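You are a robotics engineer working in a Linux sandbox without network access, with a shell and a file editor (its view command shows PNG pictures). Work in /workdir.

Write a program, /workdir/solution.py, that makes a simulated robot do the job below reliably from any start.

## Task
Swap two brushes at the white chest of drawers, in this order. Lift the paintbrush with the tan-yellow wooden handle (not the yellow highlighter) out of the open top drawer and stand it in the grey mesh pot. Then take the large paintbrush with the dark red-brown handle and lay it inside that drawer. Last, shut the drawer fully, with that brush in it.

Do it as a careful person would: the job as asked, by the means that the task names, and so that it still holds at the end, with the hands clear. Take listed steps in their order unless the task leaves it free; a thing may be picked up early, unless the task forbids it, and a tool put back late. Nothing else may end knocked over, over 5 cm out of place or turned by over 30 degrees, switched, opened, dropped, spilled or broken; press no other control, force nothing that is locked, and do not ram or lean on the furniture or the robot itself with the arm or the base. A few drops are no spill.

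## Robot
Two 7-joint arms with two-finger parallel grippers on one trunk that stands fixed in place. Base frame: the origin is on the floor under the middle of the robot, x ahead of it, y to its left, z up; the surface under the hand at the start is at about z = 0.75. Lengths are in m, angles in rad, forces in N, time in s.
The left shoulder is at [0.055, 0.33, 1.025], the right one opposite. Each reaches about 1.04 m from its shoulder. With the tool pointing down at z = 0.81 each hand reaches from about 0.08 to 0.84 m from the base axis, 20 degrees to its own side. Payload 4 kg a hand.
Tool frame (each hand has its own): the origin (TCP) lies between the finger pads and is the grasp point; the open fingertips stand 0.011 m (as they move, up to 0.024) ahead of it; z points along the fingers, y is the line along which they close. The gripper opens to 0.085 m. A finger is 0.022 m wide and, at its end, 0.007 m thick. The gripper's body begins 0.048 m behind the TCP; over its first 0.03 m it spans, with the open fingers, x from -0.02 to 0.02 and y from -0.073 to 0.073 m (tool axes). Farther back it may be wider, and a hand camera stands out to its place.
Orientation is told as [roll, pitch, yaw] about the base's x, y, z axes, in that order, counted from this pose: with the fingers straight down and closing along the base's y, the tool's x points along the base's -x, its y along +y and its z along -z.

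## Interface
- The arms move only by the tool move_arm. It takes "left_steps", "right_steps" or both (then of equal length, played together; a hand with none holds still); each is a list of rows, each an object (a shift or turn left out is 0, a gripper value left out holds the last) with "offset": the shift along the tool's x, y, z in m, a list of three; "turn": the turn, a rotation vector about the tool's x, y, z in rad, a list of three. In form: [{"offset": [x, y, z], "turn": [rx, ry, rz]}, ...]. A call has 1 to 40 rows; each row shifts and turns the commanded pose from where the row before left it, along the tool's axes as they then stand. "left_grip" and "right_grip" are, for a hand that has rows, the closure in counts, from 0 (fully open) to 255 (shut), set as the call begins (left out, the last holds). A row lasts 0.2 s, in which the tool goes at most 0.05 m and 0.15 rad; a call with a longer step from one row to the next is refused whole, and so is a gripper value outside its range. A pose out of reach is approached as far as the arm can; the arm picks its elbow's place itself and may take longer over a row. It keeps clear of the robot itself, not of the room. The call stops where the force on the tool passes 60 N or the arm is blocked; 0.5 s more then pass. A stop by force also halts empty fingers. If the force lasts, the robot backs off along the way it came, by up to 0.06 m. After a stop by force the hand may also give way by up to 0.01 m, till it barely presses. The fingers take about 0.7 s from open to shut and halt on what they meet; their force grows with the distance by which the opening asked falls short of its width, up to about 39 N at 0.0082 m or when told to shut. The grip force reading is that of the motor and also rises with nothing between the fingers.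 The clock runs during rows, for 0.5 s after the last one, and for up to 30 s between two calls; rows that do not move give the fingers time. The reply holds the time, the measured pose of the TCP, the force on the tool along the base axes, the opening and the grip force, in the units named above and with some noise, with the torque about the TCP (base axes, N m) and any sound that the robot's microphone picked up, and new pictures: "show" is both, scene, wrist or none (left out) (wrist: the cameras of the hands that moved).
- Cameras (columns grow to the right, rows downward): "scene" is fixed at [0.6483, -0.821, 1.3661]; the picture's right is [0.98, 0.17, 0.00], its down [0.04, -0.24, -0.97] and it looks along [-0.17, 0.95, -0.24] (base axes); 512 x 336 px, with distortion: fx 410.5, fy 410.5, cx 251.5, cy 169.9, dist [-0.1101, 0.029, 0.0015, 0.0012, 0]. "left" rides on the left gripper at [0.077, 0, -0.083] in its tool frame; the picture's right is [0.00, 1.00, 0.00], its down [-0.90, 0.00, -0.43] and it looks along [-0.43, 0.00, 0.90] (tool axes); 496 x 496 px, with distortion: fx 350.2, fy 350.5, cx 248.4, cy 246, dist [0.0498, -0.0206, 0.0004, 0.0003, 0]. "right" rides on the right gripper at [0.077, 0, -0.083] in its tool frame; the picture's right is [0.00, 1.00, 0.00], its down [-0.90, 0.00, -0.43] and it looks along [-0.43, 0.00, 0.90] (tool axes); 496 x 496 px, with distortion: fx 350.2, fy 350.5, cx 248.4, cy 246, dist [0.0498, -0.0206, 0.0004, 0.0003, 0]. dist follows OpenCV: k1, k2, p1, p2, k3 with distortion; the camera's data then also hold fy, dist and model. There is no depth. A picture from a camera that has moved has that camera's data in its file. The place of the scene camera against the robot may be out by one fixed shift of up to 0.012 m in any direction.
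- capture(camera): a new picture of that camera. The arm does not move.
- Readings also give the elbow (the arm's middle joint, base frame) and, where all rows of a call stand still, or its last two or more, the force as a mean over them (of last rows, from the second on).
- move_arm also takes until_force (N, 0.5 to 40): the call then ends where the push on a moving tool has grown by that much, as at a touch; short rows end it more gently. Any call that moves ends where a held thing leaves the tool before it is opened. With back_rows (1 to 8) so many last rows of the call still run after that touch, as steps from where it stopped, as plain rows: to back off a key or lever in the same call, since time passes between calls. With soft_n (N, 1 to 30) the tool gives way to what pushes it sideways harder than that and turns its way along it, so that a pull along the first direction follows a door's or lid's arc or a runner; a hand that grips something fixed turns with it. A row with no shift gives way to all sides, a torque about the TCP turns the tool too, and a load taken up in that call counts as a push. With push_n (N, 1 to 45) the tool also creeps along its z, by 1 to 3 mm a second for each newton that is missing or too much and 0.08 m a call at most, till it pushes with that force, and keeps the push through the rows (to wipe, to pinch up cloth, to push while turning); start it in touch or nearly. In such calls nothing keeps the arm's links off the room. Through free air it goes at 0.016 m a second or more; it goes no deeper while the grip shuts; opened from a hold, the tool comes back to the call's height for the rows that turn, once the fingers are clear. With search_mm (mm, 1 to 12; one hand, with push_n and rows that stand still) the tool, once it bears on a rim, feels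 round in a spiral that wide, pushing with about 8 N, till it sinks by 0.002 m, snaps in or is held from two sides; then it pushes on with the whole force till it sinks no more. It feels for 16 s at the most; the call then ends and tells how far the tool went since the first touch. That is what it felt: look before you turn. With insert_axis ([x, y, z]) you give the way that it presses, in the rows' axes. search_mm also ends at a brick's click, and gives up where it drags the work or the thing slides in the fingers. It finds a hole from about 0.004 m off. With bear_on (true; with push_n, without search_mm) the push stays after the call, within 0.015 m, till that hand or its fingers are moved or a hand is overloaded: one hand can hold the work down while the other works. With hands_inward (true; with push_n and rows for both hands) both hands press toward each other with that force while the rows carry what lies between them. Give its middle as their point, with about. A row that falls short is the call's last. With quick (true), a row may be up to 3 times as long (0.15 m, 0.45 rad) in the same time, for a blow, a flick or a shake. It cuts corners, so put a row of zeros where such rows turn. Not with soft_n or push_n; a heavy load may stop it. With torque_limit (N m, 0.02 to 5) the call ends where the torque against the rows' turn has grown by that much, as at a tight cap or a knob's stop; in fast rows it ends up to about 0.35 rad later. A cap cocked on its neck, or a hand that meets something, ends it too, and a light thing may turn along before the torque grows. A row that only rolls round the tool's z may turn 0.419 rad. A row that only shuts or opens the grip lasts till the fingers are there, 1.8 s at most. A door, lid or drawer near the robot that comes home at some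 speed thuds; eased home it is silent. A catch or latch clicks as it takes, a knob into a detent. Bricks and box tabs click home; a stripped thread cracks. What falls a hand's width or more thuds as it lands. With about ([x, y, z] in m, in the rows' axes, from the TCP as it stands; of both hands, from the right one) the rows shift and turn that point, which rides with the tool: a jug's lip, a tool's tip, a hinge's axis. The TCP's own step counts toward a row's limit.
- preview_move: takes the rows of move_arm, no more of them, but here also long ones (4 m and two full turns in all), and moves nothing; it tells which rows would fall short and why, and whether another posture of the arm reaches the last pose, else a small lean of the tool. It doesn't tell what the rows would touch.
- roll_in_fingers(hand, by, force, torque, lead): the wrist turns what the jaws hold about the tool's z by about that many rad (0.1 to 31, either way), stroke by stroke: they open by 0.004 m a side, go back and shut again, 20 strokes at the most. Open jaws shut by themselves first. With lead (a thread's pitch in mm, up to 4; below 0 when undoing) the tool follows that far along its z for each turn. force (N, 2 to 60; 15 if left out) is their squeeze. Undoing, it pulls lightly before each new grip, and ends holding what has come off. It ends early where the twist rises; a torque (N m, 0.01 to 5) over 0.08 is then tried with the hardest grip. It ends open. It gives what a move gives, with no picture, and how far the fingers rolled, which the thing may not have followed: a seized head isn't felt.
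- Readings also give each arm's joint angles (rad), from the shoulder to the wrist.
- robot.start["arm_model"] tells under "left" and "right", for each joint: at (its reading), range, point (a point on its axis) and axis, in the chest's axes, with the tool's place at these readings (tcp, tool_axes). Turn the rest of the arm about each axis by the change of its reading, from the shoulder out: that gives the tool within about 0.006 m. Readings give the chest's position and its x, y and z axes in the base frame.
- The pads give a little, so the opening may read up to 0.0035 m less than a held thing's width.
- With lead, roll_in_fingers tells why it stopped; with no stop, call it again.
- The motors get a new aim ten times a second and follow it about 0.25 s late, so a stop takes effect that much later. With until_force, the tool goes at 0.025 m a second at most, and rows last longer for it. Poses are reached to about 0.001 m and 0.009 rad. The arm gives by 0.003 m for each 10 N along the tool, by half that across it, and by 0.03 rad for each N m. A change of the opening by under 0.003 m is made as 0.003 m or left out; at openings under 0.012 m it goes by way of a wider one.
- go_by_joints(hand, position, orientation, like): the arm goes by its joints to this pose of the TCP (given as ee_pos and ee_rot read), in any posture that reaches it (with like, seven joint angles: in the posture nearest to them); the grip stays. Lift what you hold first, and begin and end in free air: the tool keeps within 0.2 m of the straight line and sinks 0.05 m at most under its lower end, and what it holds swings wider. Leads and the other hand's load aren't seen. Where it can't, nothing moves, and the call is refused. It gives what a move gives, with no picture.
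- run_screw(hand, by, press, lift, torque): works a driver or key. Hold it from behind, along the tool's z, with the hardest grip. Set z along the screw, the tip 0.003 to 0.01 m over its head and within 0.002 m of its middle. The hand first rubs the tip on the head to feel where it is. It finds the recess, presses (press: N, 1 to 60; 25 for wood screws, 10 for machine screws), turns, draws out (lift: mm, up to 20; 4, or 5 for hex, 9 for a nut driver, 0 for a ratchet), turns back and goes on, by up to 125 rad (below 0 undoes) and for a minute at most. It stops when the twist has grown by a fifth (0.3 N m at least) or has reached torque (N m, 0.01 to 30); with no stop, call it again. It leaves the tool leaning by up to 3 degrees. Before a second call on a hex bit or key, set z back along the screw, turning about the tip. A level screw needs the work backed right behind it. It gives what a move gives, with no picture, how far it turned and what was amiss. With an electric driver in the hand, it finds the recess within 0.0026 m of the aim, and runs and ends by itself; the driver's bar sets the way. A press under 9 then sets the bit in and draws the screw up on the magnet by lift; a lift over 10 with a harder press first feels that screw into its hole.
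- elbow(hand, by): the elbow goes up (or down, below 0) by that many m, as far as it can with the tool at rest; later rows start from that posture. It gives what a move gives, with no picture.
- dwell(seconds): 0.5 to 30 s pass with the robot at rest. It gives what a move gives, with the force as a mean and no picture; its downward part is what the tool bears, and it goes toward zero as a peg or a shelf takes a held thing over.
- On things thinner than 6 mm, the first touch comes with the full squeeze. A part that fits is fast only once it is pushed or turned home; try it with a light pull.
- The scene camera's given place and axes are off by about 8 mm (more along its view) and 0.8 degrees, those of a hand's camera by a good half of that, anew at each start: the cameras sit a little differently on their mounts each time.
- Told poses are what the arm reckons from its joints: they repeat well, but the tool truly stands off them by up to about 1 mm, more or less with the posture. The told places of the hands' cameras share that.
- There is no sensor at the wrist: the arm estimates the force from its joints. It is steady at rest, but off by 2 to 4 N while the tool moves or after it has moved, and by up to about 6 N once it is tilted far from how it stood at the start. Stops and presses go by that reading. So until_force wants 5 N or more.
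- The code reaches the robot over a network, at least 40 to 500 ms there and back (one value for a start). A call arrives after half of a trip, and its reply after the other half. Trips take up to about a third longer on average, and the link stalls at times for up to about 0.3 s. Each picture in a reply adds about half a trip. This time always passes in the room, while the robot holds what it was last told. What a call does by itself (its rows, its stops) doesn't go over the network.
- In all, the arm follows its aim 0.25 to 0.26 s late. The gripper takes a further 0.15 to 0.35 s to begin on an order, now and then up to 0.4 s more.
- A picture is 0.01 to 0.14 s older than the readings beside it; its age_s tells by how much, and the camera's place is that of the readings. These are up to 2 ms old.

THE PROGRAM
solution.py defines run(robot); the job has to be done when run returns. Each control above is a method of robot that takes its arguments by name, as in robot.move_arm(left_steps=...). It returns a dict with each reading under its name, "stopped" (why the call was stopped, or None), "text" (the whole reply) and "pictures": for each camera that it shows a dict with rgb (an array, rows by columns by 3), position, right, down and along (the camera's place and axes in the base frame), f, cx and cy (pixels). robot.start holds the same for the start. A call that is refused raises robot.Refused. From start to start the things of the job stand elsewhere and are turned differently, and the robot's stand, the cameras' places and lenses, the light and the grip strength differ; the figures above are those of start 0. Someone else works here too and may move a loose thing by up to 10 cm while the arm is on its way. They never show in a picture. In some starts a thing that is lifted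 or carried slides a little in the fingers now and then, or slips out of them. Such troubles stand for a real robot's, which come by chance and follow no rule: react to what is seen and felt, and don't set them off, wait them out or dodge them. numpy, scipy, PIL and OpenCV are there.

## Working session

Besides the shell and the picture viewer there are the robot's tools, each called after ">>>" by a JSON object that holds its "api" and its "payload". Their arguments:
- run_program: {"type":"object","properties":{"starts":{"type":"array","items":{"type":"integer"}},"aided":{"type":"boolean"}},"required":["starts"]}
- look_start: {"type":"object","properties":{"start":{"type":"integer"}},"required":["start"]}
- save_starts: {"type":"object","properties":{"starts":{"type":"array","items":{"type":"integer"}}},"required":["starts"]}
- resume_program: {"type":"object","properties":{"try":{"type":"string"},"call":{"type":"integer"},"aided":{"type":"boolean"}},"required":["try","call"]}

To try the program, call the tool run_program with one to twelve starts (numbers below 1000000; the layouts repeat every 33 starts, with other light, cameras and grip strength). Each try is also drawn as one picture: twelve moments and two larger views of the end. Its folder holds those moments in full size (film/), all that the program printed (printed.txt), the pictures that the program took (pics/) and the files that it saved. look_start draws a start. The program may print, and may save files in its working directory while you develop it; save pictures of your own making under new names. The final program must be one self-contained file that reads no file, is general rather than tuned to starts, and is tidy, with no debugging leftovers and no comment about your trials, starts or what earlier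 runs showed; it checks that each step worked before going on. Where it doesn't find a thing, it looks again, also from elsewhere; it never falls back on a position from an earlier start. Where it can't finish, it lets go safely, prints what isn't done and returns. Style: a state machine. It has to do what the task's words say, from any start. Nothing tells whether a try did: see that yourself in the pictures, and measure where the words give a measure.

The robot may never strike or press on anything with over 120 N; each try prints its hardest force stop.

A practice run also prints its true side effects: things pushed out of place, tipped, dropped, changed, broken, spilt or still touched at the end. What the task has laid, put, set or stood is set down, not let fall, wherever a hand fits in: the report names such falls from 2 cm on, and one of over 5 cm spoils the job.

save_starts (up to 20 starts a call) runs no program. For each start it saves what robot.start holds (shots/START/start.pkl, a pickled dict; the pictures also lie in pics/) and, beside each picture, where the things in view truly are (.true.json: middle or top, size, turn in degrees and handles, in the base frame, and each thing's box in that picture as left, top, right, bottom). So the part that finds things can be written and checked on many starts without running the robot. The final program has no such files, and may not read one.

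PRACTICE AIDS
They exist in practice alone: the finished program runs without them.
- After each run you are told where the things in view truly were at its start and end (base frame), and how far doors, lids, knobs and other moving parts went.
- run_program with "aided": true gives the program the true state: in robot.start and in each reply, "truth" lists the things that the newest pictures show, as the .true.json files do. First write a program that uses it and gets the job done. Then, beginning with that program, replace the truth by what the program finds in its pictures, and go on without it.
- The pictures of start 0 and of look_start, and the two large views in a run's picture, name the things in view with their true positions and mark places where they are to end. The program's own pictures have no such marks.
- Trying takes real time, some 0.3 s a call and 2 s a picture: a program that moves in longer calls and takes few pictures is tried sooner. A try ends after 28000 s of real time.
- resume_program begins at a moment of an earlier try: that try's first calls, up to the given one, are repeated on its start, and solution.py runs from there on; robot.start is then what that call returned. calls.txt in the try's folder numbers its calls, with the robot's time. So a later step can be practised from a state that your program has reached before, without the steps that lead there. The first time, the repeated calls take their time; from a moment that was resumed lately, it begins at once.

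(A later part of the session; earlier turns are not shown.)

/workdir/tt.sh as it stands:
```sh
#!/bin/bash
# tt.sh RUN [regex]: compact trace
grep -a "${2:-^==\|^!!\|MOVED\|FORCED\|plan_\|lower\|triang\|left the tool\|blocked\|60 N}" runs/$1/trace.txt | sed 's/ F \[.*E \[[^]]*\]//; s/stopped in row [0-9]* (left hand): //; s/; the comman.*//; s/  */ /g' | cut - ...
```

```bash
cd /workdir && ./tt.sh 008_start15 | sed -n 8,42p; echo; ./tt.sh 008_start17 "^==\|^!!\|MOVED\|FORCED\|plan_\|lower\|triang\|held" | sed -n 10,32p
```

```text
== inspect tan brush t=69
== stand tan brush t=73
 plan_stand route 1 cpu 0.0
 78 l FORCED DROP -> [ 575.7 207.6 1086.6] [ -1. -21. -11.] op 0.0000 FORCED: the held thing left the tool 
!! Could not stand the brush in the pot: FORCED: the held thing left the tool.
== recover tan brush t=78
!! The tan brush has slipped out of the fingers.
== review tan brush t=80
 MOVED mop paintbrush [0.449, 0.24, 1.01] -> [0.603, 0.234, 0.775] -1.0 144
== find tan brush t=89
 triangulate mid [601.5 233.5 775.7] dir -0.5/2.1 ERR [-1.5 -0.5 0.7] true -1.0/144
== pick tan brush t=97
 plan_pinch 135 side 1 lean 32 roll 0 skew 0 route 1 cpu 0.5
 lower short -0.0 cpu 0.0
 118 l 17r -> [596.5 233. 994.1] [ 1. -32. -1.] op 0.0000 the held thing left the tool; the comma 
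!! Could not pick the brush up: the held thing left the tool
== recover tan brush t=118
!! The tan brush has slipped out of the fingers.
== review tan brush t=119
 MOVED mop paintbrush [0.603, 0.234, 0.775] -> [0.555, 0.224, 0.775] 4.0 179
== find tan brush t=128
 triangulate mid [553.9 223.8 772.8] dir 4.5/1.1 ERR [-1.1 -0.2 -2.2] true 4.0/179
== pick tan brush t=136
 plan_pinch 121 side 1 lean 8 roll 0 skew 0 route 1 cpu 0.2
 lower short -0.1 cpu 0.0
== inspect tan brush t=157
== stand tan brush t=162
 plan_stand route 1 cpu 0.0
 plan_stand route 1 cpu 0.0
 plan_stand route 1 cpu 0.0
 lower short 0.1 cpu 0.0
== review tan brush t=189
 MOVED mop paintbrush [0.786, 0.151, 1.049] -> [0.788, 0.148, 1.037] -17.0 124
== find red-brown brush t=199
 triangulate mid [676.4 48.7 955.9] dir -89.7/0.4 ERR [ 1.4 -0.3 0.9] true -90.0/1

== stand tan brush t=81
 plan_stand route 1 cpu 0.0
 85 l FORCED DROP -> [ 570.6 304.8 1088.3] [ 0. -21. -9.] op 0.0000 FORCED: the held thing left the tool 
!! Could not stand the brush in the pot: FORCED: the held thing left the tool.
== recover tan brush t=85
!! The tan brush has slipped out of the fingers.
== review tan brush t=89
 MOVED mop paintbrush [0.445, 0.338, 1.011] -> [0.595, 0.342, 0.775] -2.0 72
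== find tan brush t=97
 triangulate mid [593.2 340.8 774.1] dir -1.7/1.0 ERR [-1.8 -1.2 -0.9] true -2.0/72
== pick tan brush t=104
 plan_pinch 121 side 1 lean 24 roll 0 skew 0 route 1 cpu 0.4
 lower short 0.3 cpu 0.0
== inspect tan brush t=122
 find_held_brush hold 43.6 z 374.0 rot -87.0 mid [ 460.6 345.8 1081.6] dir 173.1/85.7 ERR [-10.4 0.8 52.6] true -8.0/85
== stand tan brush t=128
 plan_stand None cpu 0.0
!! The brush cannot be stood in the pot as it is held.
== lay tan brush t=128
!! Could not lay the brush in the drawer: the hand finds no room in the drawer.
== recover tan brush t=132
== inspect tan brush t=132
 find_held_brush hold 43.1 z 391.3 rot -87.1 mid [ 458.2 345.3 1084.2] dir 172.4/87.1 ERR [-9.8 1.3 53.2] true -9.0/86
```

```bash
cd /workdir && wc -l src/*.py dev.py && cat src/a_head.py
```

```text
  216 src/a_head.py
  383 src/b_vision.py
  276 src/c_motion.py
  571 src/d_job.py
   99 dev.py
 1545 total
"""Swap two brushes at the white chest of drawers, then shut the drawer.

The left hand does the work. The right hand only lends its camera, to see how a
brush sits in the left fingers and where the pot stands. Every place is measured
in pictures or by touch; the constants below are sizes of the hand and the things.
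"""
import itertools
from collections import Counter
from contextlib import suppress
from dataclasses import dataclass, replace
from enum import Enum
from functools import lru_cache, partial

import cv2
import numpy as np
from scipy.ndimage import map_coordinates
from scipy.optimize import minimize
from scipy.spatial.transform import Rotation

UP = np.array([0.0, 0.0, 1.0])
TOOL_DOWN = np.diag([-1.0, 1.0, -1.0])

# The chest, from the middle of its top's front edge: u into it, v to the left, w up.
TOP_DEPTH, TOP_HALF_WIDTH, TOP_THICKNESS = 0.42, 0.40, 0.02
FRONT_SHUT_U, FRONT_THICKNESS, FRONT_HALF_WIDTH = 0.012, 0.019, 0.385
FRONT_TOP_W, FRONT_BOTTOM_W = -0.030, -0.208
SIDE_INNER_V, SIDE_TOP_W = 0.350, -0.050
FLOOR_W, DRAWER_DEPTH = -0.181, 0.378
KNOB_AHEAD, KNOB_V, KNOB_W = 0.022, 0.201, -0.119

POT_RADIUS, POT_HEIGHT, POT_BOTTOM = 0.040, 0.098, 0.004
BRUSH_RADIUS = 0.0052


@dataclass(frozen=True)
class BrushKind:
    """A brush's sizes, its handle's colour, and how far from its foot it is best held.

    Hues are in degrees (0 yellow, 90 red) and bound HUE_LIKENESS; lightest is a log
    brightness against the white of the chest.
    """
    name: str
    length: float
    handle: float
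    ferrule: float
    hues: tuple
    saturation: float
    lightest: float
    hold: float


HUE_LIKENESS = (0.0, 0.6, 1.0, 1.0, 0.0)
TAN = BrushKind("tan brush", 0.197, 0.146, 0.026, (4, 10, 17, 40, 48), 0.35, 0.6, 0.135)
RED = BrushKind("red-brown brush", 0.225, 0.168, 0.031, (50, 58, 66, 125, 140), 0.16, -0.1, 0.125)


class Failure(Exception):
    """A step did not work."""


# ---------------------------------------------------------------- geometry

def unit(vector):
    return vector / np.linalg.norm(vector)


def turn(axis, degrees):
    return cv2.Rodrigues(np.radians(degrees) * np.asarray(axis, float))[0]


def heading(degrees):
    return turn(UP, degrees)[:, 0]


def bearing(vector):
    return np.degrees(np.arctan2(vector[1], vector[0]))


def tool_axes(tilt=0.0, yaw=0.0):
    """Fingers down, then raised by tilt toward the heading yaw (degrees)."""
    return turn(UP, yaw) @ turn([0, 1, 0], -tilt) @ TOOL_DOWN


@dataclass(frozen=True)
class Pose:
    position: np.ndarray
    axes: np.ndarray

    def world(self, points):
        return np.asarray(points) @ self.axes.T + self.position

    def local(self, points):
        return (np.asarray(points) - self.position) @ self.axes

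    def shifted(self, offset):
        return Pose(self.position + offset, self.axes)

    def gap(self, other):
        """Distance and angle to another pose."""
        angle = Rotation.from_matrix(self.axes.T @ other.axes).magnitude()
        return np.linalg.norm(other.position - self.position), angle

    def path(self, other, step, swing):
        """Evenly spaced poses after this one, ending at the other."""
        distance, angle = self.gap(other)
        count = int(max(1, np.ceil(distance / step), np.ceil(angle / swing)))
        rotation = Rotation.from_matrix(self.axes.T @ other.axes).as_rotvec()
        return [Pose(self.position + share * (other.position - self.position),
                     self.axes @ Rotation.from_rotvec(share * rotation).as_matrix())
                for share in np.arange(1, count + 1) / count]


@dataclass(frozen=True)
class Brush:
    """A brush as a line from the end of its handle (the foot) toward its bristles."""
    kind: BrushKind
    foot: np.ndarray
    direction: np.ndarray

    def at(self, distance):
        return self.foot + np.multiply.outer(distance, self.direction)

    @property
    def middle(self):
        return self.at(self.kind.length / 2)

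    def points(self):
        return self.at(np.linspace(0, self.kind.length, 16))

    def seen_from(self, pose):
        return Brush(self.kind, pose.local(self.foot), self.direction @ pose.axes)

    def carried_to(self, pose):
        return Brush(self.kind, pose.world(self.foot), pose.axes @ self.direction)

    def gap(self, other):
        return np.linalg.norm(self.points() - other.points(), axis=1).max()

    def distance_to(self, points):
        nearest = self.at(np.clip((points - self.foot) @ self.direction, 0, self.kind.length))
        return np.linalg.norm(points - nearest, axis=-1)

    def settled(self, height):
        """The brush laid flat at this height of its axis, unless it is clearly propped up."""
        ends = self.at(np.array([0.0, self.kind.length]))
        rise = np.maximum(ends[:, 2] - height, 0.0)
        ends[:, 2] = height + (rise if rise.max() > 0.007 else 0.0)
        return Brush(self.kind, ends[0], unit(ends[1] - ends[0]))


@dataclass(frozen=True)
class Chest:
    frame: Pose
    opening: float

    @property
    def yaw(self):
        return bearing(self.frame.axes[:, 0])

    @property
    def outer_u(self):
        return FRONT_SHUT_U - self.opening

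    @property
    def inner_u(self):
        return self.outer_u + FRONT_THICKNESS

    def at(self, u, v, w):
        return self.frame.world([u, v, w])

    def surface_under(self, point):
        """Height of the top or the drawer's floor, whichever lies under the point."""
        on_top = self.frame.local(point)[2] > -TOP_THICKNESS
        return self.frame.position[2] + (0.0 if on_top else FLOOR_W)

    def holds(self, points):
        """Whether all the points lie inside the drawer, under its rim."""
        u, v, w = self.frame.local(points).T
        return u.min() > self.inner_u - 0.01 and np.abs(v).max() < SIDE_INNER_V + 0.02 and w.max() < SIDE_TOP_W - 0.02

    def sheet(self, u_range, v_range, w, pitch):
        """A level grid of points."""
        return grid(self.frame.shifted(w * UP), u_range, v_range, pitch)

    def drawer_sheet(self, rise=0.0, pitch=0.0015):
        return self.sheet((self.inner_u, self.inner_u + DRAWER_DEPTH),
                          (-SIDE_INNER_V, SIDE_INNER_V), FLOOR_W + rise, pitch)

    def top_sheet(self, rise=0.0, pitch=0.0015):
        return self.sheet((-0.03, TOP_DEPTH), (-TOP_HALF_WIDTH, TOP_HALF_WIDTH), rise, pitch)

    def hides(self, eye, points):
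        """Which of the points the top, the drawer's front or its sides hide from the eye."""
        eye, points = self.frame.local(eye), self.frame.local(points)

        def crossing(w):
            share = min(w - eye[2], 0.0) / np.minimum(points[..., 2] - eye[2], -1e-6)
            return eye + share[..., None] * (points - eye)

        hidden = (crossing(-TOP_THICKNESS)[..., 0] > -0.003) | (crossing(0.0)[..., 0] > -0.003)
        hidden |= crossing(FRONT_TOP_W)[..., 0] < self.inner_u + 0.003
        hidden |= np.abs(crossing(SIDE_TOP_W)[..., 1]) > SIDE_INNER_V
        return hidden & (points[..., 2] < SIDE_TOP_W)


def grid(plane, first_range, second_range, pitch):
    """Points in the plane of a pose's first two axes; rows run along the first."""
    first, second = np.meshgrid(np.arange(*first_range, pitch), np.arange(*second_range, pitch),
                                indexing="ij")
    return plane.world(np.stack([first, second, np.zeros_like(first)], -1))


def fingertip(opening):
    """How far the fingertips stand ahead of the TCP."""
    return 0.0248 - 0.0138 * (opening / 0.085) ** 2
```

```bash
cd /workdir && cat src/c_motion.py
```

```text
# ---------------------------------------------------------------- the hands and the room

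FULLY_OPEN, PINCH_OPENING, RELEASE_OPENING, RETAKE_OPENING = 0.085, 0.021, 0.03, 0.046
TOUCH_FORCE = 7.0
HOVER = 0.045
PUSHING_EDGE = np.array([-0.011, 0.0, fingertip(0.0)])
CAMERA_AIM = turn([0, 1, 0], -15.0) @ UP

# Postures that leave the wrist free to turn the way the job needs it.
HOME = {"left": (Pose(np.array([0.33, 0.25, 1.24]), tool_axes()),
                 [-0.2, 0.3, -1.0, 1.2, 0.3, 1.9, 2.6]),
        "right": (Pose(np.array([0.37, -0.335, 1.24]), tool_axes(6.0)),
                  [-0.6, 0.45, -1.3, 1.2, 0.4, 1.9, 2.5])}


class Hand:
    def __init__(self, robot, name):
        self.robot, self.name = robot, name
        self.mount_error, self.open_pictures = np.zeros(4), []
        self.update(robot.start)
        self.first_view = self.view(robot.start["pictures"][name])
        model = robot.start["arm_model"][name]
        shoulder, elbow, wrist = np.array(model["point"])[1::2]
        self.shoulder = robot.start["chest position"] + shoulder @ np.array(robot.start["chest axes"])
        self.arm_length = np.linalg.norm(elbow - shoulder) + np.linalg.norm(wrist - elbow)
        self.hand_length = np.linalg.norm(model["tcp"] - wrist)

    def update(self, reply):
        rotation = Rotation.from_euler("xyz", reply[f"{self.name}_ee_rot"]).as_matrix()
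        self.pose = Pose(np.array(reply[f"{self.name}_ee_pos"], float), rotation @ TOOL_DOWN)
        self.opening = reply[f"{self.name}_opening"]
        self.reply, self.stopped = reply, reply["stopped"]
        self.heard = str(reply.get("heard", ""))

    def rows(self, poses, step, swing):
        rows, last = [], self.pose
        for goal in poses:
            for pose in last.path(goal, step, swing):
                rows.append({"offset": last.local(pose.position).tolist(),
                             "turn": Rotation.from_matrix(last.axes.T @ pose.axes).as_rotvec().tolist()})
                last = pose
        return rows

    def is_near(self, pose):
        """Whether the wrist of this pose lies within the arm's length."""
        wrist = pose.position - self.hand_length * pose.axes[:, 2]
        return np.linalg.norm(wrist - self.shoulder) < self.arm_length - 0.012

    def reaches(self, poses):
        if not all(self.is_near(pose) for pose in poses):
            return False
        try:
            reply = self.robot.preview_move(**{f"{self.name}_steps": self.rows(poses, 0.5, 1.0)})
        except self.robot.Refused:
            return False
        return "fall short" not in reply["text"]

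    def send(self, rows, **options):
        for first in range(0, len(rows), 40):
            self.update(self.robot.move_arm(**{f"{self.name}_steps": rows[first:first + 40]}, **options))
            if self.stopped:
                return

    def move(self, poses, step=0.03, swing=0.1):
        """Go through the poses in free air; it is a failure not to arrive."""
        self.send(self.rows(poses, step, swing))
        distance, angle = self.pose.gap(poses[-1])
        if self.stopped or distance > 0.008 or angle > 0.06:
            raise Failure(self.stopped or f"the {self.name} hand fell short by {distance:.3f} m")

    def feel(self, poses, step, force=TOUCH_FORCE):
        """Go slowly through the poses until something is touched; True if it was."""
        self.send(self.rows(poses, step, 0.04), until_force=force)
        return bool(self.stopped)

    def grip(self, opening):
        if opening == 0 or abs(opening - self.opening) > 0.003:
            self.send([{}], **{f"{self.name}_grip": round(255 * (1 - opening / FULLY_OPEN))})

    def go_home(self):
        pose, joints = HOME[self.name]
        orientation = Rotation.from_matrix(pose.axes @ TOOL_DOWN).as_euler("xyz")
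        try:
            self.update(self.robot.go_by_joints(hand=self.name, position=pose.position.tolist(),
                                                orientation=orientation.tolist(), like=joints))
        except self.robot.Refused:
            self.move([pose])

    def view(self, picture):
        """The first pictures with open fingers also serve to measure the camera's mount."""
        if self.opening > FULLY_OPEN - 0.002 and len(self.open_pictures) < 4:
            self.open_pictures.append(picture)
            error = measure_mount(self.open_pictures, self.opening)
            if error is not None:
                self.mount_error = error
        return View(picture, self.opening, self.mount_error)

    def look(self):
        return self.view(self.robot.capture(camera=self.name)["pictures"][self.name])


def camera_pose(target, axes, distance):
    """The hand's pose that puts the target into the open part of its camera's picture."""
    return Pose(target - axes @ (distance * CAMERA_AIM + CAMERA_ON_TOOL.position), axes)


def box_points(x_range, y_range, z_range):
    ticks = [np.linspace(low, high, 2 + int((high - low) / 0.016)) for low, high in (x_range, y_range, z_range)]
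    return np.array(list(itertools.product(*ticks)))


def hand_body():
    """Points on the gripper, its cameras and the wrist, in the tool's frame."""
    ring = np.array([heading(angle) for angle in range(0, 360, 24)])
    wrist = [(0.04 if z > -0.2 else 0.046) * ring + z * UP for z in np.arange(-0.085, -0.36, -0.018)]
    return np.vstack(wrist + [box_points((-0.02, 0.02), (-0.07, 0.07), (-0.078, -0.055)),
                              box_points((-0.02, 0.02), (-0.05, 0.05), (-0.05, -0.025)),
                              box_points((0.064, 0.099), (-0.016, 0.016), (-0.113, -0.078)),
                              box_points((0.04, 0.082), (-0.046, 0.046), (-0.172, -0.128)),
                              box_points((-0.055, -0.03), (-0.019, 0.019), (-0.121, -0.078))])


@lru_cache(maxsize=64)
def finger_points(opening):
    finger = box_points((-0.011, 0.011), (opening / 2, opening / 2 + 0.008), (-0.02, fingertip(opening)))
    return np.vstack([finger, finger * [1, -1, 1]])


HAND_BODY = hand_body()


def hand_points(opening, load):
    """Points on the hand and its load, and the room that each of them needs."""
    parts = [(HAND_BODY, 0.009), (finger_points(opening), 0.004)]
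    if load is not None:
        parts.append((load.points(), BRUSH_RADIUS + 0.005))
    return (np.vstack([points for points, _ in parts]),
            np.concatenate([np.full(len(points), room) for points, room in parts]))


def outside(excess):
    """Signed distance to a solid, from how far points lie beyond each of its bounds."""
    return np.linalg.norm(np.maximum(excess, 0), axis=1) + np.minimum(excess.max(1), 0)


class Room:
    """The solids that the hand and its load have to keep clear of."""

    def __init__(self, chest):
        self.chest = chest
        self.pot = None
        self.standing = None

    def boxes(self):
        outer, inner = self.chest.outer_u, self.chest.inner_u
        back = inner + DRAWER_DEPTH
        return np.array([
            [(0.0, -TOP_HALF_WIDTH, -TOP_THICKNESS), (TOP_DEPTH, TOP_HALF_WIDTH, 0.0)],
            [(outer, -FRONT_HALF_WIDTH, FRONT_BOTTOM_W), (inner, FRONT_HALF_WIDTH, FRONT_TOP_W)],
            [(inner, -FRONT_HALF_WIDTH, FRONT_BOTTOM_W), (back, FRONT_HALF_WIDTH, FLOOR_W)],
            [(inner, -FRONT_HALF_WIDTH, FLOOR_W), (back, -SIDE_INNER_V, SIDE_TOP_W)],
            [(inner, SIDE_INNER_V, FLOOR_W), (back, FRONT_HALF_WIDTH, SIDE_TOP_W)],
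            [(back, -TOP_HALF_WIDTH, -1.0), (TOP_DEPTH, TOP_HALF_WIDTH, 0.0)],
            [(TOP_DEPTH, -1.0, -1.0), (1.0, 1.0, 1.0)]])

    def clearance(self, points):
        """Distance of each point to the nearest solid; below zero inside one."""
        local = self.chest.frame.local(points)
        distances = [outside(np.maximum(low - local, local - high)) for low, high in self.boxes()]
        if self.pot is not None:
            x, y, z = (points - self.pot).T
            distances.append(outside(np.column_stack([np.hypot(x, y) - POT_RADIUS, z - POT_HEIGHT])))
        if self.standing is not None:
            distances.append(self.standing.distance_to(points) - 2 * BRUSH_RADIUS)
        return np.min(distances, 0)

    def fits(self, pose, opening, load=None):
        """Whether the hand, with a brush given in its own frame, has room at the pose."""
        points, needed = hand_points(opening, load)
        return (self.clearance(pose.world(points)) >= needed).all()

    def is_free(self, poses, opening, load=None):
        """Whether it can pass through the poses; what is tight at the first may stay as tight."""
        points, needed = hand_points(opening, load)
        needed = np.minimum(needed, self.clearance(poses[0].world(points)) - 0.001)
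        path = [pose for a, b in zip(poses, poses[1:]) for pose in a.path(b, 0.015, 0.1)]
        return all((self.clearance(pose.world(points)) >= needed).all() for pose in path)

    def way_out(self, contact, opening, load=None):
        """Poses that lead from a pose on the top or in the drawer up into free air, or None."""
        chest = self.chest
        rise = chest.at(0, 0, 0.07)[2] - contact.position[2]
        slides = [0.0, -0.02, -0.04, 0.02, -0.07, -0.1]
        if load is not None:
            middle_u = chest.frame.local(load.carried_to(contact).middle)[0]
            slides = (chest.inner_u / 2 - middle_u) * np.array([1.0, 0.6, 0.0])
        for slant in (UP, contact.axes[:, 2] / contact.axes[2, 2]):
            start, raised = contact.shifted(0.012 * slant), contact.shifted(HOVER * slant)
            if not (self.fits(start, opening) and self.is_free([start, raised], opening, load)):
                continue
            if rise < 0.1:
                return [raised]
            for slide in slides:
                slid = raised.shifted(slide * chest.frame.axes[:, 0])
                poses = [raised, slid, slid.shifted((rise - HOVER) * UP)]
                if self.is_free(poses, opening, load):
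                    return poses
        return None

    def routes(self, start, goal, opening, load=None):
        """Free ways from one pose to another: straight, over the top, or round a point over the drawer."""
        side = np.clip(self.chest.frame.local((start.position + goal.position) / 2)[1], -0.15, 0.05)
        hub = self.chest.at(-0.17, side, 0.16)
        level = max(start.position[2], goal.position[2])
        ways = [[goal]]
        for height in (level, level + 0.05):
            ways.append([pose.shifted((height - pose.position[2]) * UP) for pose in (start, goal)] + [goal])
        ways.append([Pose(hub, start.axes), Pose(hub, goal.axes), goal])
        rotation = Rotation.from_matrix(start.axes.T @ goal.axes).as_rotvec()
        for twist in (360, -360):
            ways.append([Pose(hub, start.axes @ Rotation.from_rotvec(share * rotation).as_matrix()
                              @ turn(UP, share * twist)) for share in np.linspace(0, 1, 7)] + [goal])
        return (way for way in ways if self.is_free([start] + way, opening, load))


@dataclass(frozen=True)
class Pinch:
    """A way to pinch a lying brush.

    hold is the distance from its foot; side is 1 with the camera toward the foot, else -1;
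    the wrist leans toward the camera's side and rolls round the brush. A skew pinch meets
    the brush at an angle and turns it as the fingers shut. Angles are in degrees.
    """
    hold: float
    side: int
    lean: float
    roll: float
    skew: float

    @property
    def opening(self):
        return PINCH_OPENING + 0.03 * abs(np.tan(np.radians(self.skew)))

    def turned(self, brush):
        direction = turn(UP, self.skew) @ brush.direction
        return Brush(brush.kind, brush.at(self.hold) - self.hold * direction, direction)

    def pose(self, brush):
        """The hand's pose, with the fingertips down to what the brush lies on."""
        direction = self.turned(brush).direction
        along = -self.side * direction
        closing = unit(np.cross(along, UP))
        upright = np.column_stack([along, closing, np.cross(along, closing)])
        axes = upright @ turn([1, 0, 0], self.roll) @ turn([0, 1, 0], -self.lean)
        lowest = (finger_points(self.opening) @ axes[2]).min()
        return Pose(brush.at(self.hold) - (BRUSH_RADIUS + lowest) / axes[2, 2] * axes[:, 2], axes)


def carrying_pose(load, goal, fingers_toward):
    """The hand's pose that brings its load to the goal, with the closing line level."""
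    closing = np.array([0.0, 1.0, 0.0])
    in_hand = np.column_stack([load.direction, closing, np.cross(load.direction, closing)])
    level = unit(np.cross(goal.direction, UP))
    options = [np.column_stack([goal.direction, across, np.cross(goal.direction, across)]) @ in_hand.T
               for across in (level, -level)]
    axes = max(options, key=lambda option: option[:, 2] @ fingers_toward)
    return Pose(goal.foot - axes @ load.foot, axes)



def pushing_pose(chest, v, opening):
    """The pose in which the shut fingers' tips bear on the drawer's front at this opening."""
    axes = tool_axes(np.interp(opening, (0.02, 0.16), (45.0, 12.0)), chest.yaw)
    tip = chest.at(FRONT_SHUT_U - opening, v, FRONT_TOP_W - 0.025)
    return Pose(tip - axes @ PUSHING_EDGE, axes)
```

```bash
cd /workdir && sed -n 1,420p src/d_job.py
```

```text
# ---------------------------------------------------------------- the job

class State(Enum):
    SURVEY = "measure the chest and find the pot"
    FIND = "find the brush"
    PICK = "pick the brush up"
    INSPECT = "see how the brush sits in the fingers"
    STAND = "stand the brush in the pot"
    RETAKE = "take the fallen brush out of the pot"
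    LAY = "lay the brush in the drawer"
    REVIEW = "check what is done"
    SHUT = "shut the drawer"
    RECOVER = "back out"
    GIVE_UP = "let go safely"
    END = "end"


GOALS = {TAN: "stand the tan brush in the pot",
         RED: "lay the red-brown brush in the drawer",
         State.SHUT: "shut the drawer"}
MOST_VISITS = 12
OVER_POT, WITHDRAWAL = (POT_HEIGHT + 0.025) * UP, 0.08

# High over anything in front of the robot: position and tilt of the left hand.
LOOKOUTS = [((0.45, 0.25, 1.21), 3), ((0.52, 0.15, 1.19), 12), ((0.40, 0.05, 1.22), 0),
            ((0.40, 0.40, 1.22), 0), ((0.58, 0.25, 1.24), 25), ((0.30, 0.15, 1.24), -10)]
# Places of the chest to search: u, v, w, the hand's tilt and the camera's distance.
SEARCH = [(-0.13, -0.05, FLOOR_W, -8, 0.50), (0.10, -0.15, 0.0, 25, 0.36), (0.10, 0.15, 0.0, 25, 0.36),
          (-0.15, 0.17, FLOOR_W, -8, 0.38), (-0.15, -0.2, FLOOR_W, -8, 0.38),
          (0.0, -0.15, FLOOR_W, 20, 0.46), (0.0, 0.15, FLOOR_W, 20, 0.46),
          (0.25, -0.2, 0.0, 40, 0.42), (0.25, 0.1, 0.0, 40, 0.42)]
# Where the right camera may stand: its hand's tilt and yaw, and its distance.
STANDPOINTS = [(45, 55, 0.38), (50, 42, 0.36), (35, 68, 0.38), (58, 55, 0.34), (35, 35, 0.40)]


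class Job:
    def __init__(self, robot):
        self.left, self.right = Hand(robot, "left"), Hand(robot, "right")
        self.room = None
        self.kind = TAN             # the brush whose turn it is
        self.brush = None           # where that brush lies
        self.load = None            # how it sits in the left hand, while it is held
        self.set_down = False       # whether the hand has set it down since it was last picked up
        self.around_brush = None    # clutter beside the lying brush
        self.in_drawer = None       # clutter on the drawer's floor
        self.bad_poses = []         # where a grasp or a setting down went wrong
        self.way_back = []          # from the present contact up into free air
        self.done = set()
        self.visits = Counter()

    def run(self):
        state = State.SURVEY
        while state is not State.END:
            self.visits[state, self.kind] += 1
            if self.visits[state, self.kind] > MOST_VISITS and state is not State.RECOVER:
                state = State.GIVE_UP
            try:
                state = getattr(self, state.name.lower())()
            except (Failure, self.left.robot.Refused) as failure:
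                print(f"Could not {state.value}: {failure}.")
                state = {State.SURVEY: State.END, State.RECOVER: State.GIVE_UP,
                         State.GIVE_UP: State.END}.get(state, State.RECOVER)
        missing = [words for goal, words in GOALS.items() if goal not in self.done]
        print("Not done: " + "; ".join(missing) + "." if missing else "The job is done.")

    @property
    def chest(self):
        return self.room.chest

    # ------------------------------------------------------------ states

    def survey(self):
        self.right.go_home()
        self.left.go_home()
        views = [self.left.first_view, self.left.look()]
        for position, tilt in LOOKOUTS:
            pose = Pose(np.array(position), tool_axes(tilt))
            if not self.left.reaches([pose]):
                continue
            self.left.move([pose])
            views.append(self.left.look())
            chest = fit_chest(views[-4:]) if len(views) >= 4 else None
            if chest is not None:
                break
        else:
            raise Failure("no chest with an open drawer is in sight")
        self.room = Room(chest)
        if not any(self.note_pot(view) for view in itertools.chain(views[::-1], self.search())):
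            raise Failure("the pot is nowhere in sight")
        self.room.chest = fit_chest(views[-4:], self.feel_top(views[-1]))
        self.room.pot[2] = self.chest.frame.position[2]
        return State.FIND

    def find(self):
        self.park_right()
        for count, view in enumerate(self.search()):
            hidden = partial(self.chest.hides, view.camera.position)
            if count == 0:
                self.in_drawer = Clutter(view, self.chest.drawer_sheet(), hidden)
            self.note_pot(view)
            for sheet in (self.chest.drawer_sheet(BRUSH_RADIUS), self.chest.top_sheet(BRUSH_RADIUS)):
                rough = find_brush(view, self.kind, sheet, hidden)
                self.brush = rough and self.measure(rough)
                if self.brush is None:
                    continue
                if self.kind is TAN or not self.chest.holds(self.brush.points()):
                    return State.PICK
                if not self.set_down and self.visits[State.FIND, RED] < MOST_VISITS:
                    return State.PICK
                if not self.set_down:
                    print("The red-brown brush stays where it fell, inside the drawer.")
                self.done.add(RED)
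                return State.REVIEW
        print(f"The {self.kind.name} is nowhere in sight.")
        return State.REVIEW if self.visits[State.FIND, self.kind] < 4 else State.GIVE_UP

    def pick(self):
        left = self.left
        left.grip(PINCH_OPENING)
        pinch, way_in, route = self.plan_pinch()
        left.grip(pinch.opening)
        left.move(route)
        self.way_back = way_in
        left.move(way_in[::-1], step=0.02)
        brush = find_brush_near(left.look(), self.brush, self.chest)
        if brush is not None and brush.gap(self.brush) > 0.012:
            raise Failure("it has moved")
        planned = pinch.pose(self.brush)
        self.bad_poses.append(planned)
        if brush is None:
            raise Failure("it does not show under the fingers")
        grasp = pinch.pose(brush)
        left.move([grasp.shifted(way_in[0].position - planned.position)])
        if self.lower(grasp, 0.005) > 0.004:
            raise Failure("a finger came down on something")
        brush = find_brush_near(left.look(), brush, self.chest) or brush
        if brush.distance_to(left.pose.world([0.0, 0.0, 0.018])) > 0.011:
            raise Failure("it is not between the fingers")
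        self.take(pinch.turned(brush))
        self.bad_poses.pop()
        self.way_back = self.room.way_out(left.pose, PINCH_OPENING, self.load) or way_in
        self.back_out()
        return State.INSPECT

    def inspect(self):
        nearest = np.clip(self.chest.frame.local(self.left.pose.position)[1], -0.21, 0.0)
        poses = [Pose(self.chest.at(-0.14, v, w), tool_axes(0.0, self.chest.yaw + yaw))
                 for yaw in (-10, 170) for v, w in ((nearest, 0.08), (-0.1, 0.13))]
        if not any(self.go(pose) for pose in poses):
            raise Failure("there is no way to the right hand's camera")
        for view in self.observe(self.left.pose.position):
            load = find_held_brush(view, self.kind, self.left.pose)
            if load is not None:
                self.load = load
                return State.STAND if self.kind is TAN else State.LAY
        print(f"The {self.kind.name} does not show between the fingers.")
        return State.LAY

    def stand(self):
        left, room = self.left, self.room
        for attempt in range(6):
            plan = self.plan_stand()
            if plan is None:
                print("The brush cannot be stood in the pot as it is held.")
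                return State.LAY
            seat, route = plan
            correction = self.load.carried_to(route[-1]).gap(self.load.carried_to(left.pose))
            left.move(route)
            if attempt > 0 and correction < 0.008:
                break
            self.watch_pot_and_load()
        else:
            raise Failure("the brush and the pot do not keep still")
        self.way_back = route[-1:]
        if self.lower(seat, 0.0) > 0.03:
            raise Failure("the brush met something on its way in")
        pot = room.pot
        if self.note_pot(self.right.look()) and np.linalg.norm(room.pot - pot) > 0.025:
            raise Failure("the pot has moved")
        self.way_back = [left.pose.shifted(-WITHDRAWAL * seat.axes[:, 2])]
        room.standing = self.load.carried_to(left.pose)
        self.let_go(RELEASE_OPENING)
        return State.REVIEW

    def retake(self):
        left, room = self.left, self.room
        left.grip(RETAKE_OPENING)
        grasp, lifted, route = self.plan_retake()
        left.move(route)
        self.way_back = route[-1:]
        if left.feel([grasp], 0.004):
            raise Failure("the hand met something")
        self.take(room.standing)
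        room.standing = None
        self.way_back = [lifted]
        self.back_out()
        return State.STAND

    def lay(self):
        self.park_right()
        contact, way_in, route = self.plan_lay()
        self.left.move(route)
        self.way_back = way_in
        self.left.move(way_in[::-1], step=0.02)
        if self.lower(contact, 0.01) > 0.01 and self.visits[State.LAY, self.kind] < 5:
            self.bad_poses.append(contact)
            raise Failure("the brush came down on something")
        self.let_go(PINCH_OPENING)
        return State.FIND

    def review(self):
        self.park_right()
        self.room.standing = self.see_into_pot()
        if self.room.standing is None:
            self.done.discard(TAN)
            self.kind = TAN
            return State.FIND
        if self.kind is TAN and not self.set_down:
            if self.visits[State.RETAKE, TAN] < 4:
                return State.RETAKE
            print("The tan brush stays as it fell, standing in the pot.")
        self.done.add(TAN)
        if self.kind is TAN:
            self.kind, self.set_down = RED, False
        return State.SHUT if RED in self.done else State.FIND

    def shut(self):
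        left = self.left
        left.grip(0.0)
        v, route = self.plan_push()
        left.move(route)
        self.way_back = [left.pose]
        if left.feel([pushing_pose(self.chest, v, self.chest.opening + 0.03)], 0.005, 10):
            raise Failure("the hand met something in front of the drawer")
        try:
            for force in (15, 28, 40):
                clicked = self.push(v, force)
                if clicked:
                    break
                left.move([left.pose.shifted(-0.006 * self.chest.frame.axes[:, 0])])
        finally:
            clear = left.pose.shifted(-0.06 * self.chest.frame.axes[:, 0] + 0.01 * UP)
            self.way_back = [clear, clear.shifted(0.17 * UP)]
        left.move([left.pose.shifted(-0.02 * self.chest.frame.axes[:, 0])])
        self.push(v, TOUCH_FORCE, slow_from=0.03)
        if self.chest.opening > (0.012 if clicked else 0.005):
            raise Failure(f"it stays open by {self.chest.opening:.3f} m")
        self.done.add(State.SHUT)
        self.back_out()
        left.grip(FULLY_OPEN)
        return State.END

    def recover(self):
        left = self.left
        if self.load is None and self.way_back and 0.004 < left.opening < 0.018:
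            left.grip(PINCH_OPENING)
        for _ in range(2):
            with suppress(Failure):
                self.back_out()
        self.way_back = []
        if self.load is not None and left.opening < 0.004:
            print(f"The {self.kind.name} has slipped out of the fingers.")
            self.load = None
        if self.load is not None:
            return State.INSPECT
        self.park_right()
        if self.visits[State.RECOVER, self.kind] % 4 == 0 and self.go(HOME["left"][0]):
            left.go_home()
        if {TAN, RED} <= self.done:
            return State.SHUT
        return State.REVIEW if self.kind is TAN and self.visits[State.STAND, TAN] else State.FIND

    def give_up(self):
        if self.load is not None and self.left.opening > 0.004:
            self.visits[State.LAY, self.kind] = MOST_VISITS
            self.lay()
        self.back_out()
        return State.END

    # ------------------------------------------------------------ moving

    def route(self, goal, then=()):
        """A free way for the left hand to the goal, from which it also reaches the poses after it."""
        left = self.left
        if all(left.is_near(pose) for pose in [goal, *then]):
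            for way in self.room.routes(left.pose, goal, left.opening, self.load):
                if left.reaches([*way, *then]):
                    return way
        return None

    def go(self, goal):
        way = self.route(goal)
        if way is not None:
            self.left.move(way)
        return way is not None

    def lower(self, goal, beyond):
        """Feel along the straight line to the goal and a little beyond; how far short it stopped."""
        back = unit(self.left.pose.position - goal.position)
        if not self.left.feel([goal.shifted(0.012 * back)], 0.004):
            self.left.feel([goal.shifted(-beyond * back)], 0.0015)
        self.check_hold()
        return (self.left.pose.position - goal.position) @ back

    def feel_top(self, view):
        """The height of the chest's top, felt at a bare spot near its front edge."""
        chest, left = self.chest, self.left
        clutter = Clutter(view, chest.top_sheet(), partial(chest.hides, view.camera.position))
        spots = chest.sheet((0.04, 0.09), (-0.24, 0.25), 0.0, 0.02).reshape(-1, 3)
        cost = 10 * clutter.at(spots, 0.02) + np.linalg.norm(spots - left.shoulder, axis=1)
        left.grip(PINCH_OPENING)
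        for spot in spots[np.argsort(cost)]:
            contact = Pose(spot + fingertip(PINCH_OPENING) * UP, tool_axes(0.0, chest.yaw))
            way_in = self.room.way_out(contact, PINCH_OPENING)
            if way_in and self.go(way_in[0]):
                self.way_back = way_in
                short, touched = self.lower(contact, 0.025), left.stopped
                self.back_out()
                if not touched:
                    break
                return spot[2] + short
        raise Failure("the chest's top cannot be felt where it was seen")

    def back_out(self):
        """Follow what is left of the way back into free air."""
        height = self.left.pose.position[2]
        poses = [pose for pose in self.way_back[:-1] if pose.position[2] > height - 0.01] + self.way_back[-1:]
        if poses:
            self.left.move(poses, step=0.015)
        self.way_back = []

    def take(self, brush):
        """Shut the fingers on the brush."""
        self.left.grip(0.0)
        if not 0.004 < self.left.opening < 0.016:
            raise Failure(f"the fingers shut to {self.left.opening:.3f} m")
        load = brush.seen_from(self.left.pose)
        self.load = Brush(self.kind, load.foot * [1, 0, 1], unit(load.direction * [1, 0, 1]))
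        self.set_down = False

    def check_hold(self):
        if self.load is not None and (self.left.opening < 0.004 or "left the tool" in str(self.left.stopped)):
            raise Failure("the fingers are empty")

    def let_go(self, opening):
        self.left.send([{}])
        self.check_hold()
        self.left.grip(opening)
        self.load, self.set_down = None, True
        self.back_out()

    def push(self, v, force, slow_from=0.02):
        """Push the drawer in, easing it home; True if its catch clicked."""
        left, start = self.left, self.opening_at_fingertips()
        run = [pushing_pose(self.chest, v, opening) for opening in np.arange(slow_from, start, 0.02)[::-1]]
        if not (run and left.feel(run, 0.005, force)):
            left.feel([pushing_pose(self.chest, v, -0.012)], 0.0015, force)
        self.room.chest = replace(self.chest, opening=max(self.opening_at_fingertips(), 0.0))
        return "click" in left.heard

    def opening_at_fingertips(self):
        return FRONT_SHUT_U - self.chest.frame.local(self.left.pose.world(PUSHING_EDGE))[0]

    def park_right(self):
        pose = HOME["right"][0]
        if self.right.pose.gap(pose)[0] > 0.01:
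            self.right.move([pose], step=0.04, swing=0.13)

    # ------------------------------------------------------------ looking

    def search(self):
        """Views of the left camera all over the drawer and the top."""
        self.left.grip(FULLY_OPEN)
        for u, v, w, tilt, distance in SEARCH:
            if self.go(camera_pose(self.chest.at(u, v, w), tool_axes(tilt, self.chest.yaw), distance)):
                yield self.left.look()

    def observe(self, target):
        """Views of the right camera on a point, from one standpoint after another."""
        right = self.right
        for tilt, yaw, distance in STANDPOINTS:
            pose = camera_pose(target, tool_axes(tilt, self.chest.yaw + yaw), distance)
            if self.room.is_free([right.pose, pose], right.opening) and right.reaches([pose]):
                right.move([pose], step=0.04, swing=0.13)
                self.left.update(right.reply)
                self.check_hold()
                yield right.look()

    def note_pot(self, view):
        """Take the pot's place from the view, if it shows the pot."""
        room, pot = self.room, find_pot(view, self.chest, self.room.pot)
        if pot is None:
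            return False
        if room.standing is not None:
            room.standing = replace(room.standing, foot=room.standing.foot + pot - room.pot)
        room.pot = pot
        return True

    def measure(self, rough):
        """The lying brush from closer by and from two sides; None if it is not confirmed."""
        chest, across = self.chest, unit(np.cross(rough.direction, UP))
        floor = chest.surface_under(rough.middle)
        poses = [camera_pose(rough.middle, tool_axes(tilt, chest.yaw), 0.34).shifted(shift * across)
                 for tilt in (0, 20, -15, 35, 50) for shift in (0.055, -0.055, 0.12, -0.12)]
        eyes = [pose.world(CAMERA_ON_TOOL.position) for pose in poses]
        sightings, misses = [], 0
        for index in np.argsort([chest.hides(eye, rough.points()).sum() for eye in eyes], kind="stable"):
            if any(parallax(rough, eyes[index], eye) < 12 for eye, _ in sightings) or not self.go(poses[index]):
                continue
            view = self.left.look()
            brush = find_brush_near(view, rough, chest)
            if brush is None or (sightings and brush.gap(sightings[0][1]) > 0.05):
                misses += 1
                if misses == 3:
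                    break
                continue
            sightings.append((view.camera.position, brush))
            if len(sightings) == 2:
```

```bash
cd /workdir && sed -n 420,600p src/d_job.py
```

```text
            if len(sightings) == 2:
                break
            plane = Pose(np.append(brush.middle[:2], floor), np.eye(3))
            self.around_brush = Clutter(view, grid(plane, (-0.15, 0.15), (-0.15, 0.15), 0.001),
                                        partial(chest.hides, view.camera.position))
        brush = triangulate(sightings) if len(sightings) == 2 else None
        if brush is None or abs(brush.direction[2]) > 0.6 or brush.middle[2] < floor - 0.015:
            return None
        return brush.settled(floor + BRUSH_RADIUS)

    def watch_pot_and_load(self):
        for view in self.observe(self.room.pot + 0.12 * UP):
            load = find_held_brush(view, self.kind, self.left.pose)
            if self.note_pot(view) and load is not None:
                self.load = load
                return
        raise Failure("the pot and the brush do not show together")

    def see_into_pot(self):
        """The tan brush standing in the pot, from two sides; None if it is not there."""
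        self.left.grip(FULLY_OPEN)
        views = []
        for tilt, yaw in ((40, 15), (40, -25), (50, -5), (30, 35), (55, -35)):
            if self.go(camera_pose(self.room.pot + 0.07 * UP, tool_axes(tilt, self.chest.yaw + yaw), 0.33)):
                view = self.left.look()
                if self.note_pot(view):
                    views.append(view)
            standing = find_standing_brush(views[-2:], TAN, self.room.pot) if len(views) >= 2 else None
            if standing is not None or len(views) == 3:
                return standing
        return None

    # ------------------------------------------------------------ planning

    def shunned(self, pose):
        """How near a pose is to those that went wrong."""
        gaps = np.array([pose.gap(other) for other in self.bad_poses]).reshape(-1, 2)
        return np.exp(-((gaps / [0.025, 0.6]) ** 2).sum(1)).sum()

    def pinches(self):
        """Ways to pinch the lying brush, the best first; those for awkward places come last."""
        brush, kind = self.brush, self.kind
        across = unit(np.cross(brush.direction, UP))
        pads = np.array([along * brush.direction + side * across
                         for along in (-0.01, 0.0, 0.01) for side in (-0.017, -0.012, 0.012, 0.017)])

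        def cost(pinch):
            pose = pinch.pose(brush)
            twist = abs((bearing(-pose.axes[:, 0]) - self.chest.yaw - 40 + 180) % 360 - 180)
            too_low = kind is TAN and pinch.hold < POT_HEIGHT + 0.022
            return (abs(pinch.hold - kind.hold) / 0.02 + (pinch.lean / (12 if pinch.lean > 0 else 18)) ** 2
                    + (pinch.roll / 5) ** 2 + (pinch.skew / 15) ** 2 + twist / 60
                    + 5 * crowding[pinch.hold] + 3 * self.shunned(pose) + 5 * too_low)

        plain = (kind.hold + np.arange(-0.084, 0.022, 0.007), (1, -1), range(-32, 33, 8), range(-10, 11, 5), [0])
        awkward = (np.arange(0.02, kind.handle + 0.02, 0.015), (1, -1), range(-50, 31, 10), (0, -7, 7, -14, 14),
                   (0, -20, 20, -40, 40))
        for ranges in (plain, awkward):
            under_pads = self.around_brush.at(brush.at(ranges[0])[:, None] + pads, 0.0015)
            crowding = dict(zip(ranges[0], under_pads.mean(1)))
            yield from sorted(itertools.starmap(Pinch, itertools.product(*ranges)), key=cost)

    def plan_pinch(self):
        """The best pinch that has room, the way out of it, and the route to that way's top."""
        for pinch in self.pinches():
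            grasp = pinch.pose(self.brush)
            way_in = self.left.is_near(grasp) and self.room.way_out(grasp, pinch.opening)
            way_out = way_in and self.room.way_out(grasp, PINCH_OPENING, pinch.turned(self.brush).seen_from(grasp))
            route = way_out and self.route(way_in[-1], way_in[::-1] + [grasp] + way_out)
            if route:
                return pinch, way_in, route
        raise Failure("the hand has no room to take it")

    def plan_stand(self):
        """The hand's pose with the brush seated in the pot, and the route to right over it; or None."""
        room = self.room
        for lean, swing in itertools.product((20, 12, 25), (0, -20, 20, -40)):
            away = np.tan(np.radians(lean)) * heading(bearing(room.pot - self.left.shoulder) + swing)
            # The foot ends just over the bottom: pressed on it, it skids and shoves the light pot.
            foot = room.pot + (POT_BOTTOM + 0.003) * UP - 0.5 * POT_HEIGHT * away
            seat = carrying_pose(self.load, Brush(self.kind, foot, unit(UP + away)), away)
            entry, withdrawn = seat.shifted(OVER_POT), seat.shifted(-WITHDRAWAL * seat.axes[:, 2])
            if (room.fits(seat.shifted(-0.003 * UP), RELEASE_OPENING)
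                    and room.is_free([entry, seat, withdrawn], RELEASE_OPENING)):
                route = self.route(entry, [seat, withdrawn])
                if route:
                    return seat, route
        return None

    def plan_retake(self):
        """The poses that take the standing brush over the rim and lift it out, and the route to before it."""
        room, brush = self.room, self.room.standing
        inward = 0.25 * (room.pot - brush.foot) * [1, 1, 0]
        toward_pot = bearing(room.pot - self.left.shoulder)
        options = []
        for hold, tilt, swing in itertools.product((0.14, 0.148, 0.156), (60, 75, 45, 30), (0, -25, 25, -50, 50)):
            natural = tool_axes(tilt, toward_pot + swing)
            closing = unit(np.cross(brush.direction, natural[:, 2]))
            closing *= np.sign(closing @ natural[:, 1])
            axes = np.column_stack([np.cross(closing, natural[:, 2]), closing, natural[:, 2]])
            cost = 3 * abs(brush.direction @ axes[:, 2]) + abs(closing[2]) + abs(swing) / 60 + 40 * hold
            options.append((cost, Pose(brush.at(hold) - 0.008 * axes[:, 2], axes)))
        for _, grasp in sorted(options, key=lambda option: option[0]):
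            before, lifted = grasp.shifted(-WITHDRAWAL * grasp.axes[:, 2]), grasp.shifted(OVER_POT + inward)
            if room.fits(before, RETAKE_OPENING) and room.is_free([before, grasp], RETAKE_OPENING):
                route = self.route(before, [grasp, lifted])
                if route:
                    return grasp, lifted, route
        raise Failure("the hand has no room to take it")

    def plan_lay(self):
        """The pose that lays the brush on the freest stretch of the drawer's floor, and the ways to it."""
        chest, kind = self.chest, self.kind
        goals = []
        for shift, v, angle in itertools.product((0.0, -0.03, 0.03), np.arange(-0.28, 0.29, 0.02),
                                                 range(0, 360, 15)):
            direction = heading(chest.yaw + angle)
            middle = chest.at(chest.inner_u / 2 + shift, v, FLOOR_W + BRUSH_RADIUS)
            goals.append(Brush(kind, middle - kind.length / 2 * direction, direction))
        points = np.array([goal.points() for goal in goals])
        crowding = self.in_drawer.at(points, 0.015).max(1)
        u, v, _ = chest.frame.local(points).T
        slack = np.min([u - chest.inner_u, -u, SIDE_INNER_V - np.abs(v)], axis=(0, 1))
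        options = []
        for goal, crowded, room_left in zip(goals, crowding, slack):
            contact = carrying_pose(self.load, goal, -UP)
            sunk = goal.foot[2] - BRUSH_RADIUS - contact.world(finger_points(self.left.opening))[:, 2].min()
            contact = contact.shifted(max(sunk, 0.0) * UP)
            distance, angle = self.left.pose.gap(contact)
            cost = 20 * crowded + 3 * ramp(room_left, 0.045, 0.015) + angle + 2 * distance
            if room_left > 0.015:
                options.append((cost + 5 * self.shunned(contact), contact))
        for _, contact in sorted(options, key=lambda option: option[0]):
            way_in = self.room.way_out(contact, PINCH_OPENING, self.load)
            route = way_in and self.route(way_in[-1], way_in[::-1] + [contact])
            if route:
                return contact, way_in, route
        raise Failure("the hand finds no room in the drawer")

    def plan_push(self):
        """Where along the drawer's front to push, and the route to a pose over that place."""
        for v in (-0.13, -0.06, -0.26, 0.0, 0.1):
            poses = [pushing_pose(self.chest, v, opening)
                     for opening in np.linspace(self.chest.opening + 0.03, -0.012, 8)]
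            route = self.route(poses[0].shifted(0.1 * UP), poses)
            if route:
                return v, route
        raise Failure("the hand cannot follow the drawer")


def run(robot):
    Job(robot).run()
```

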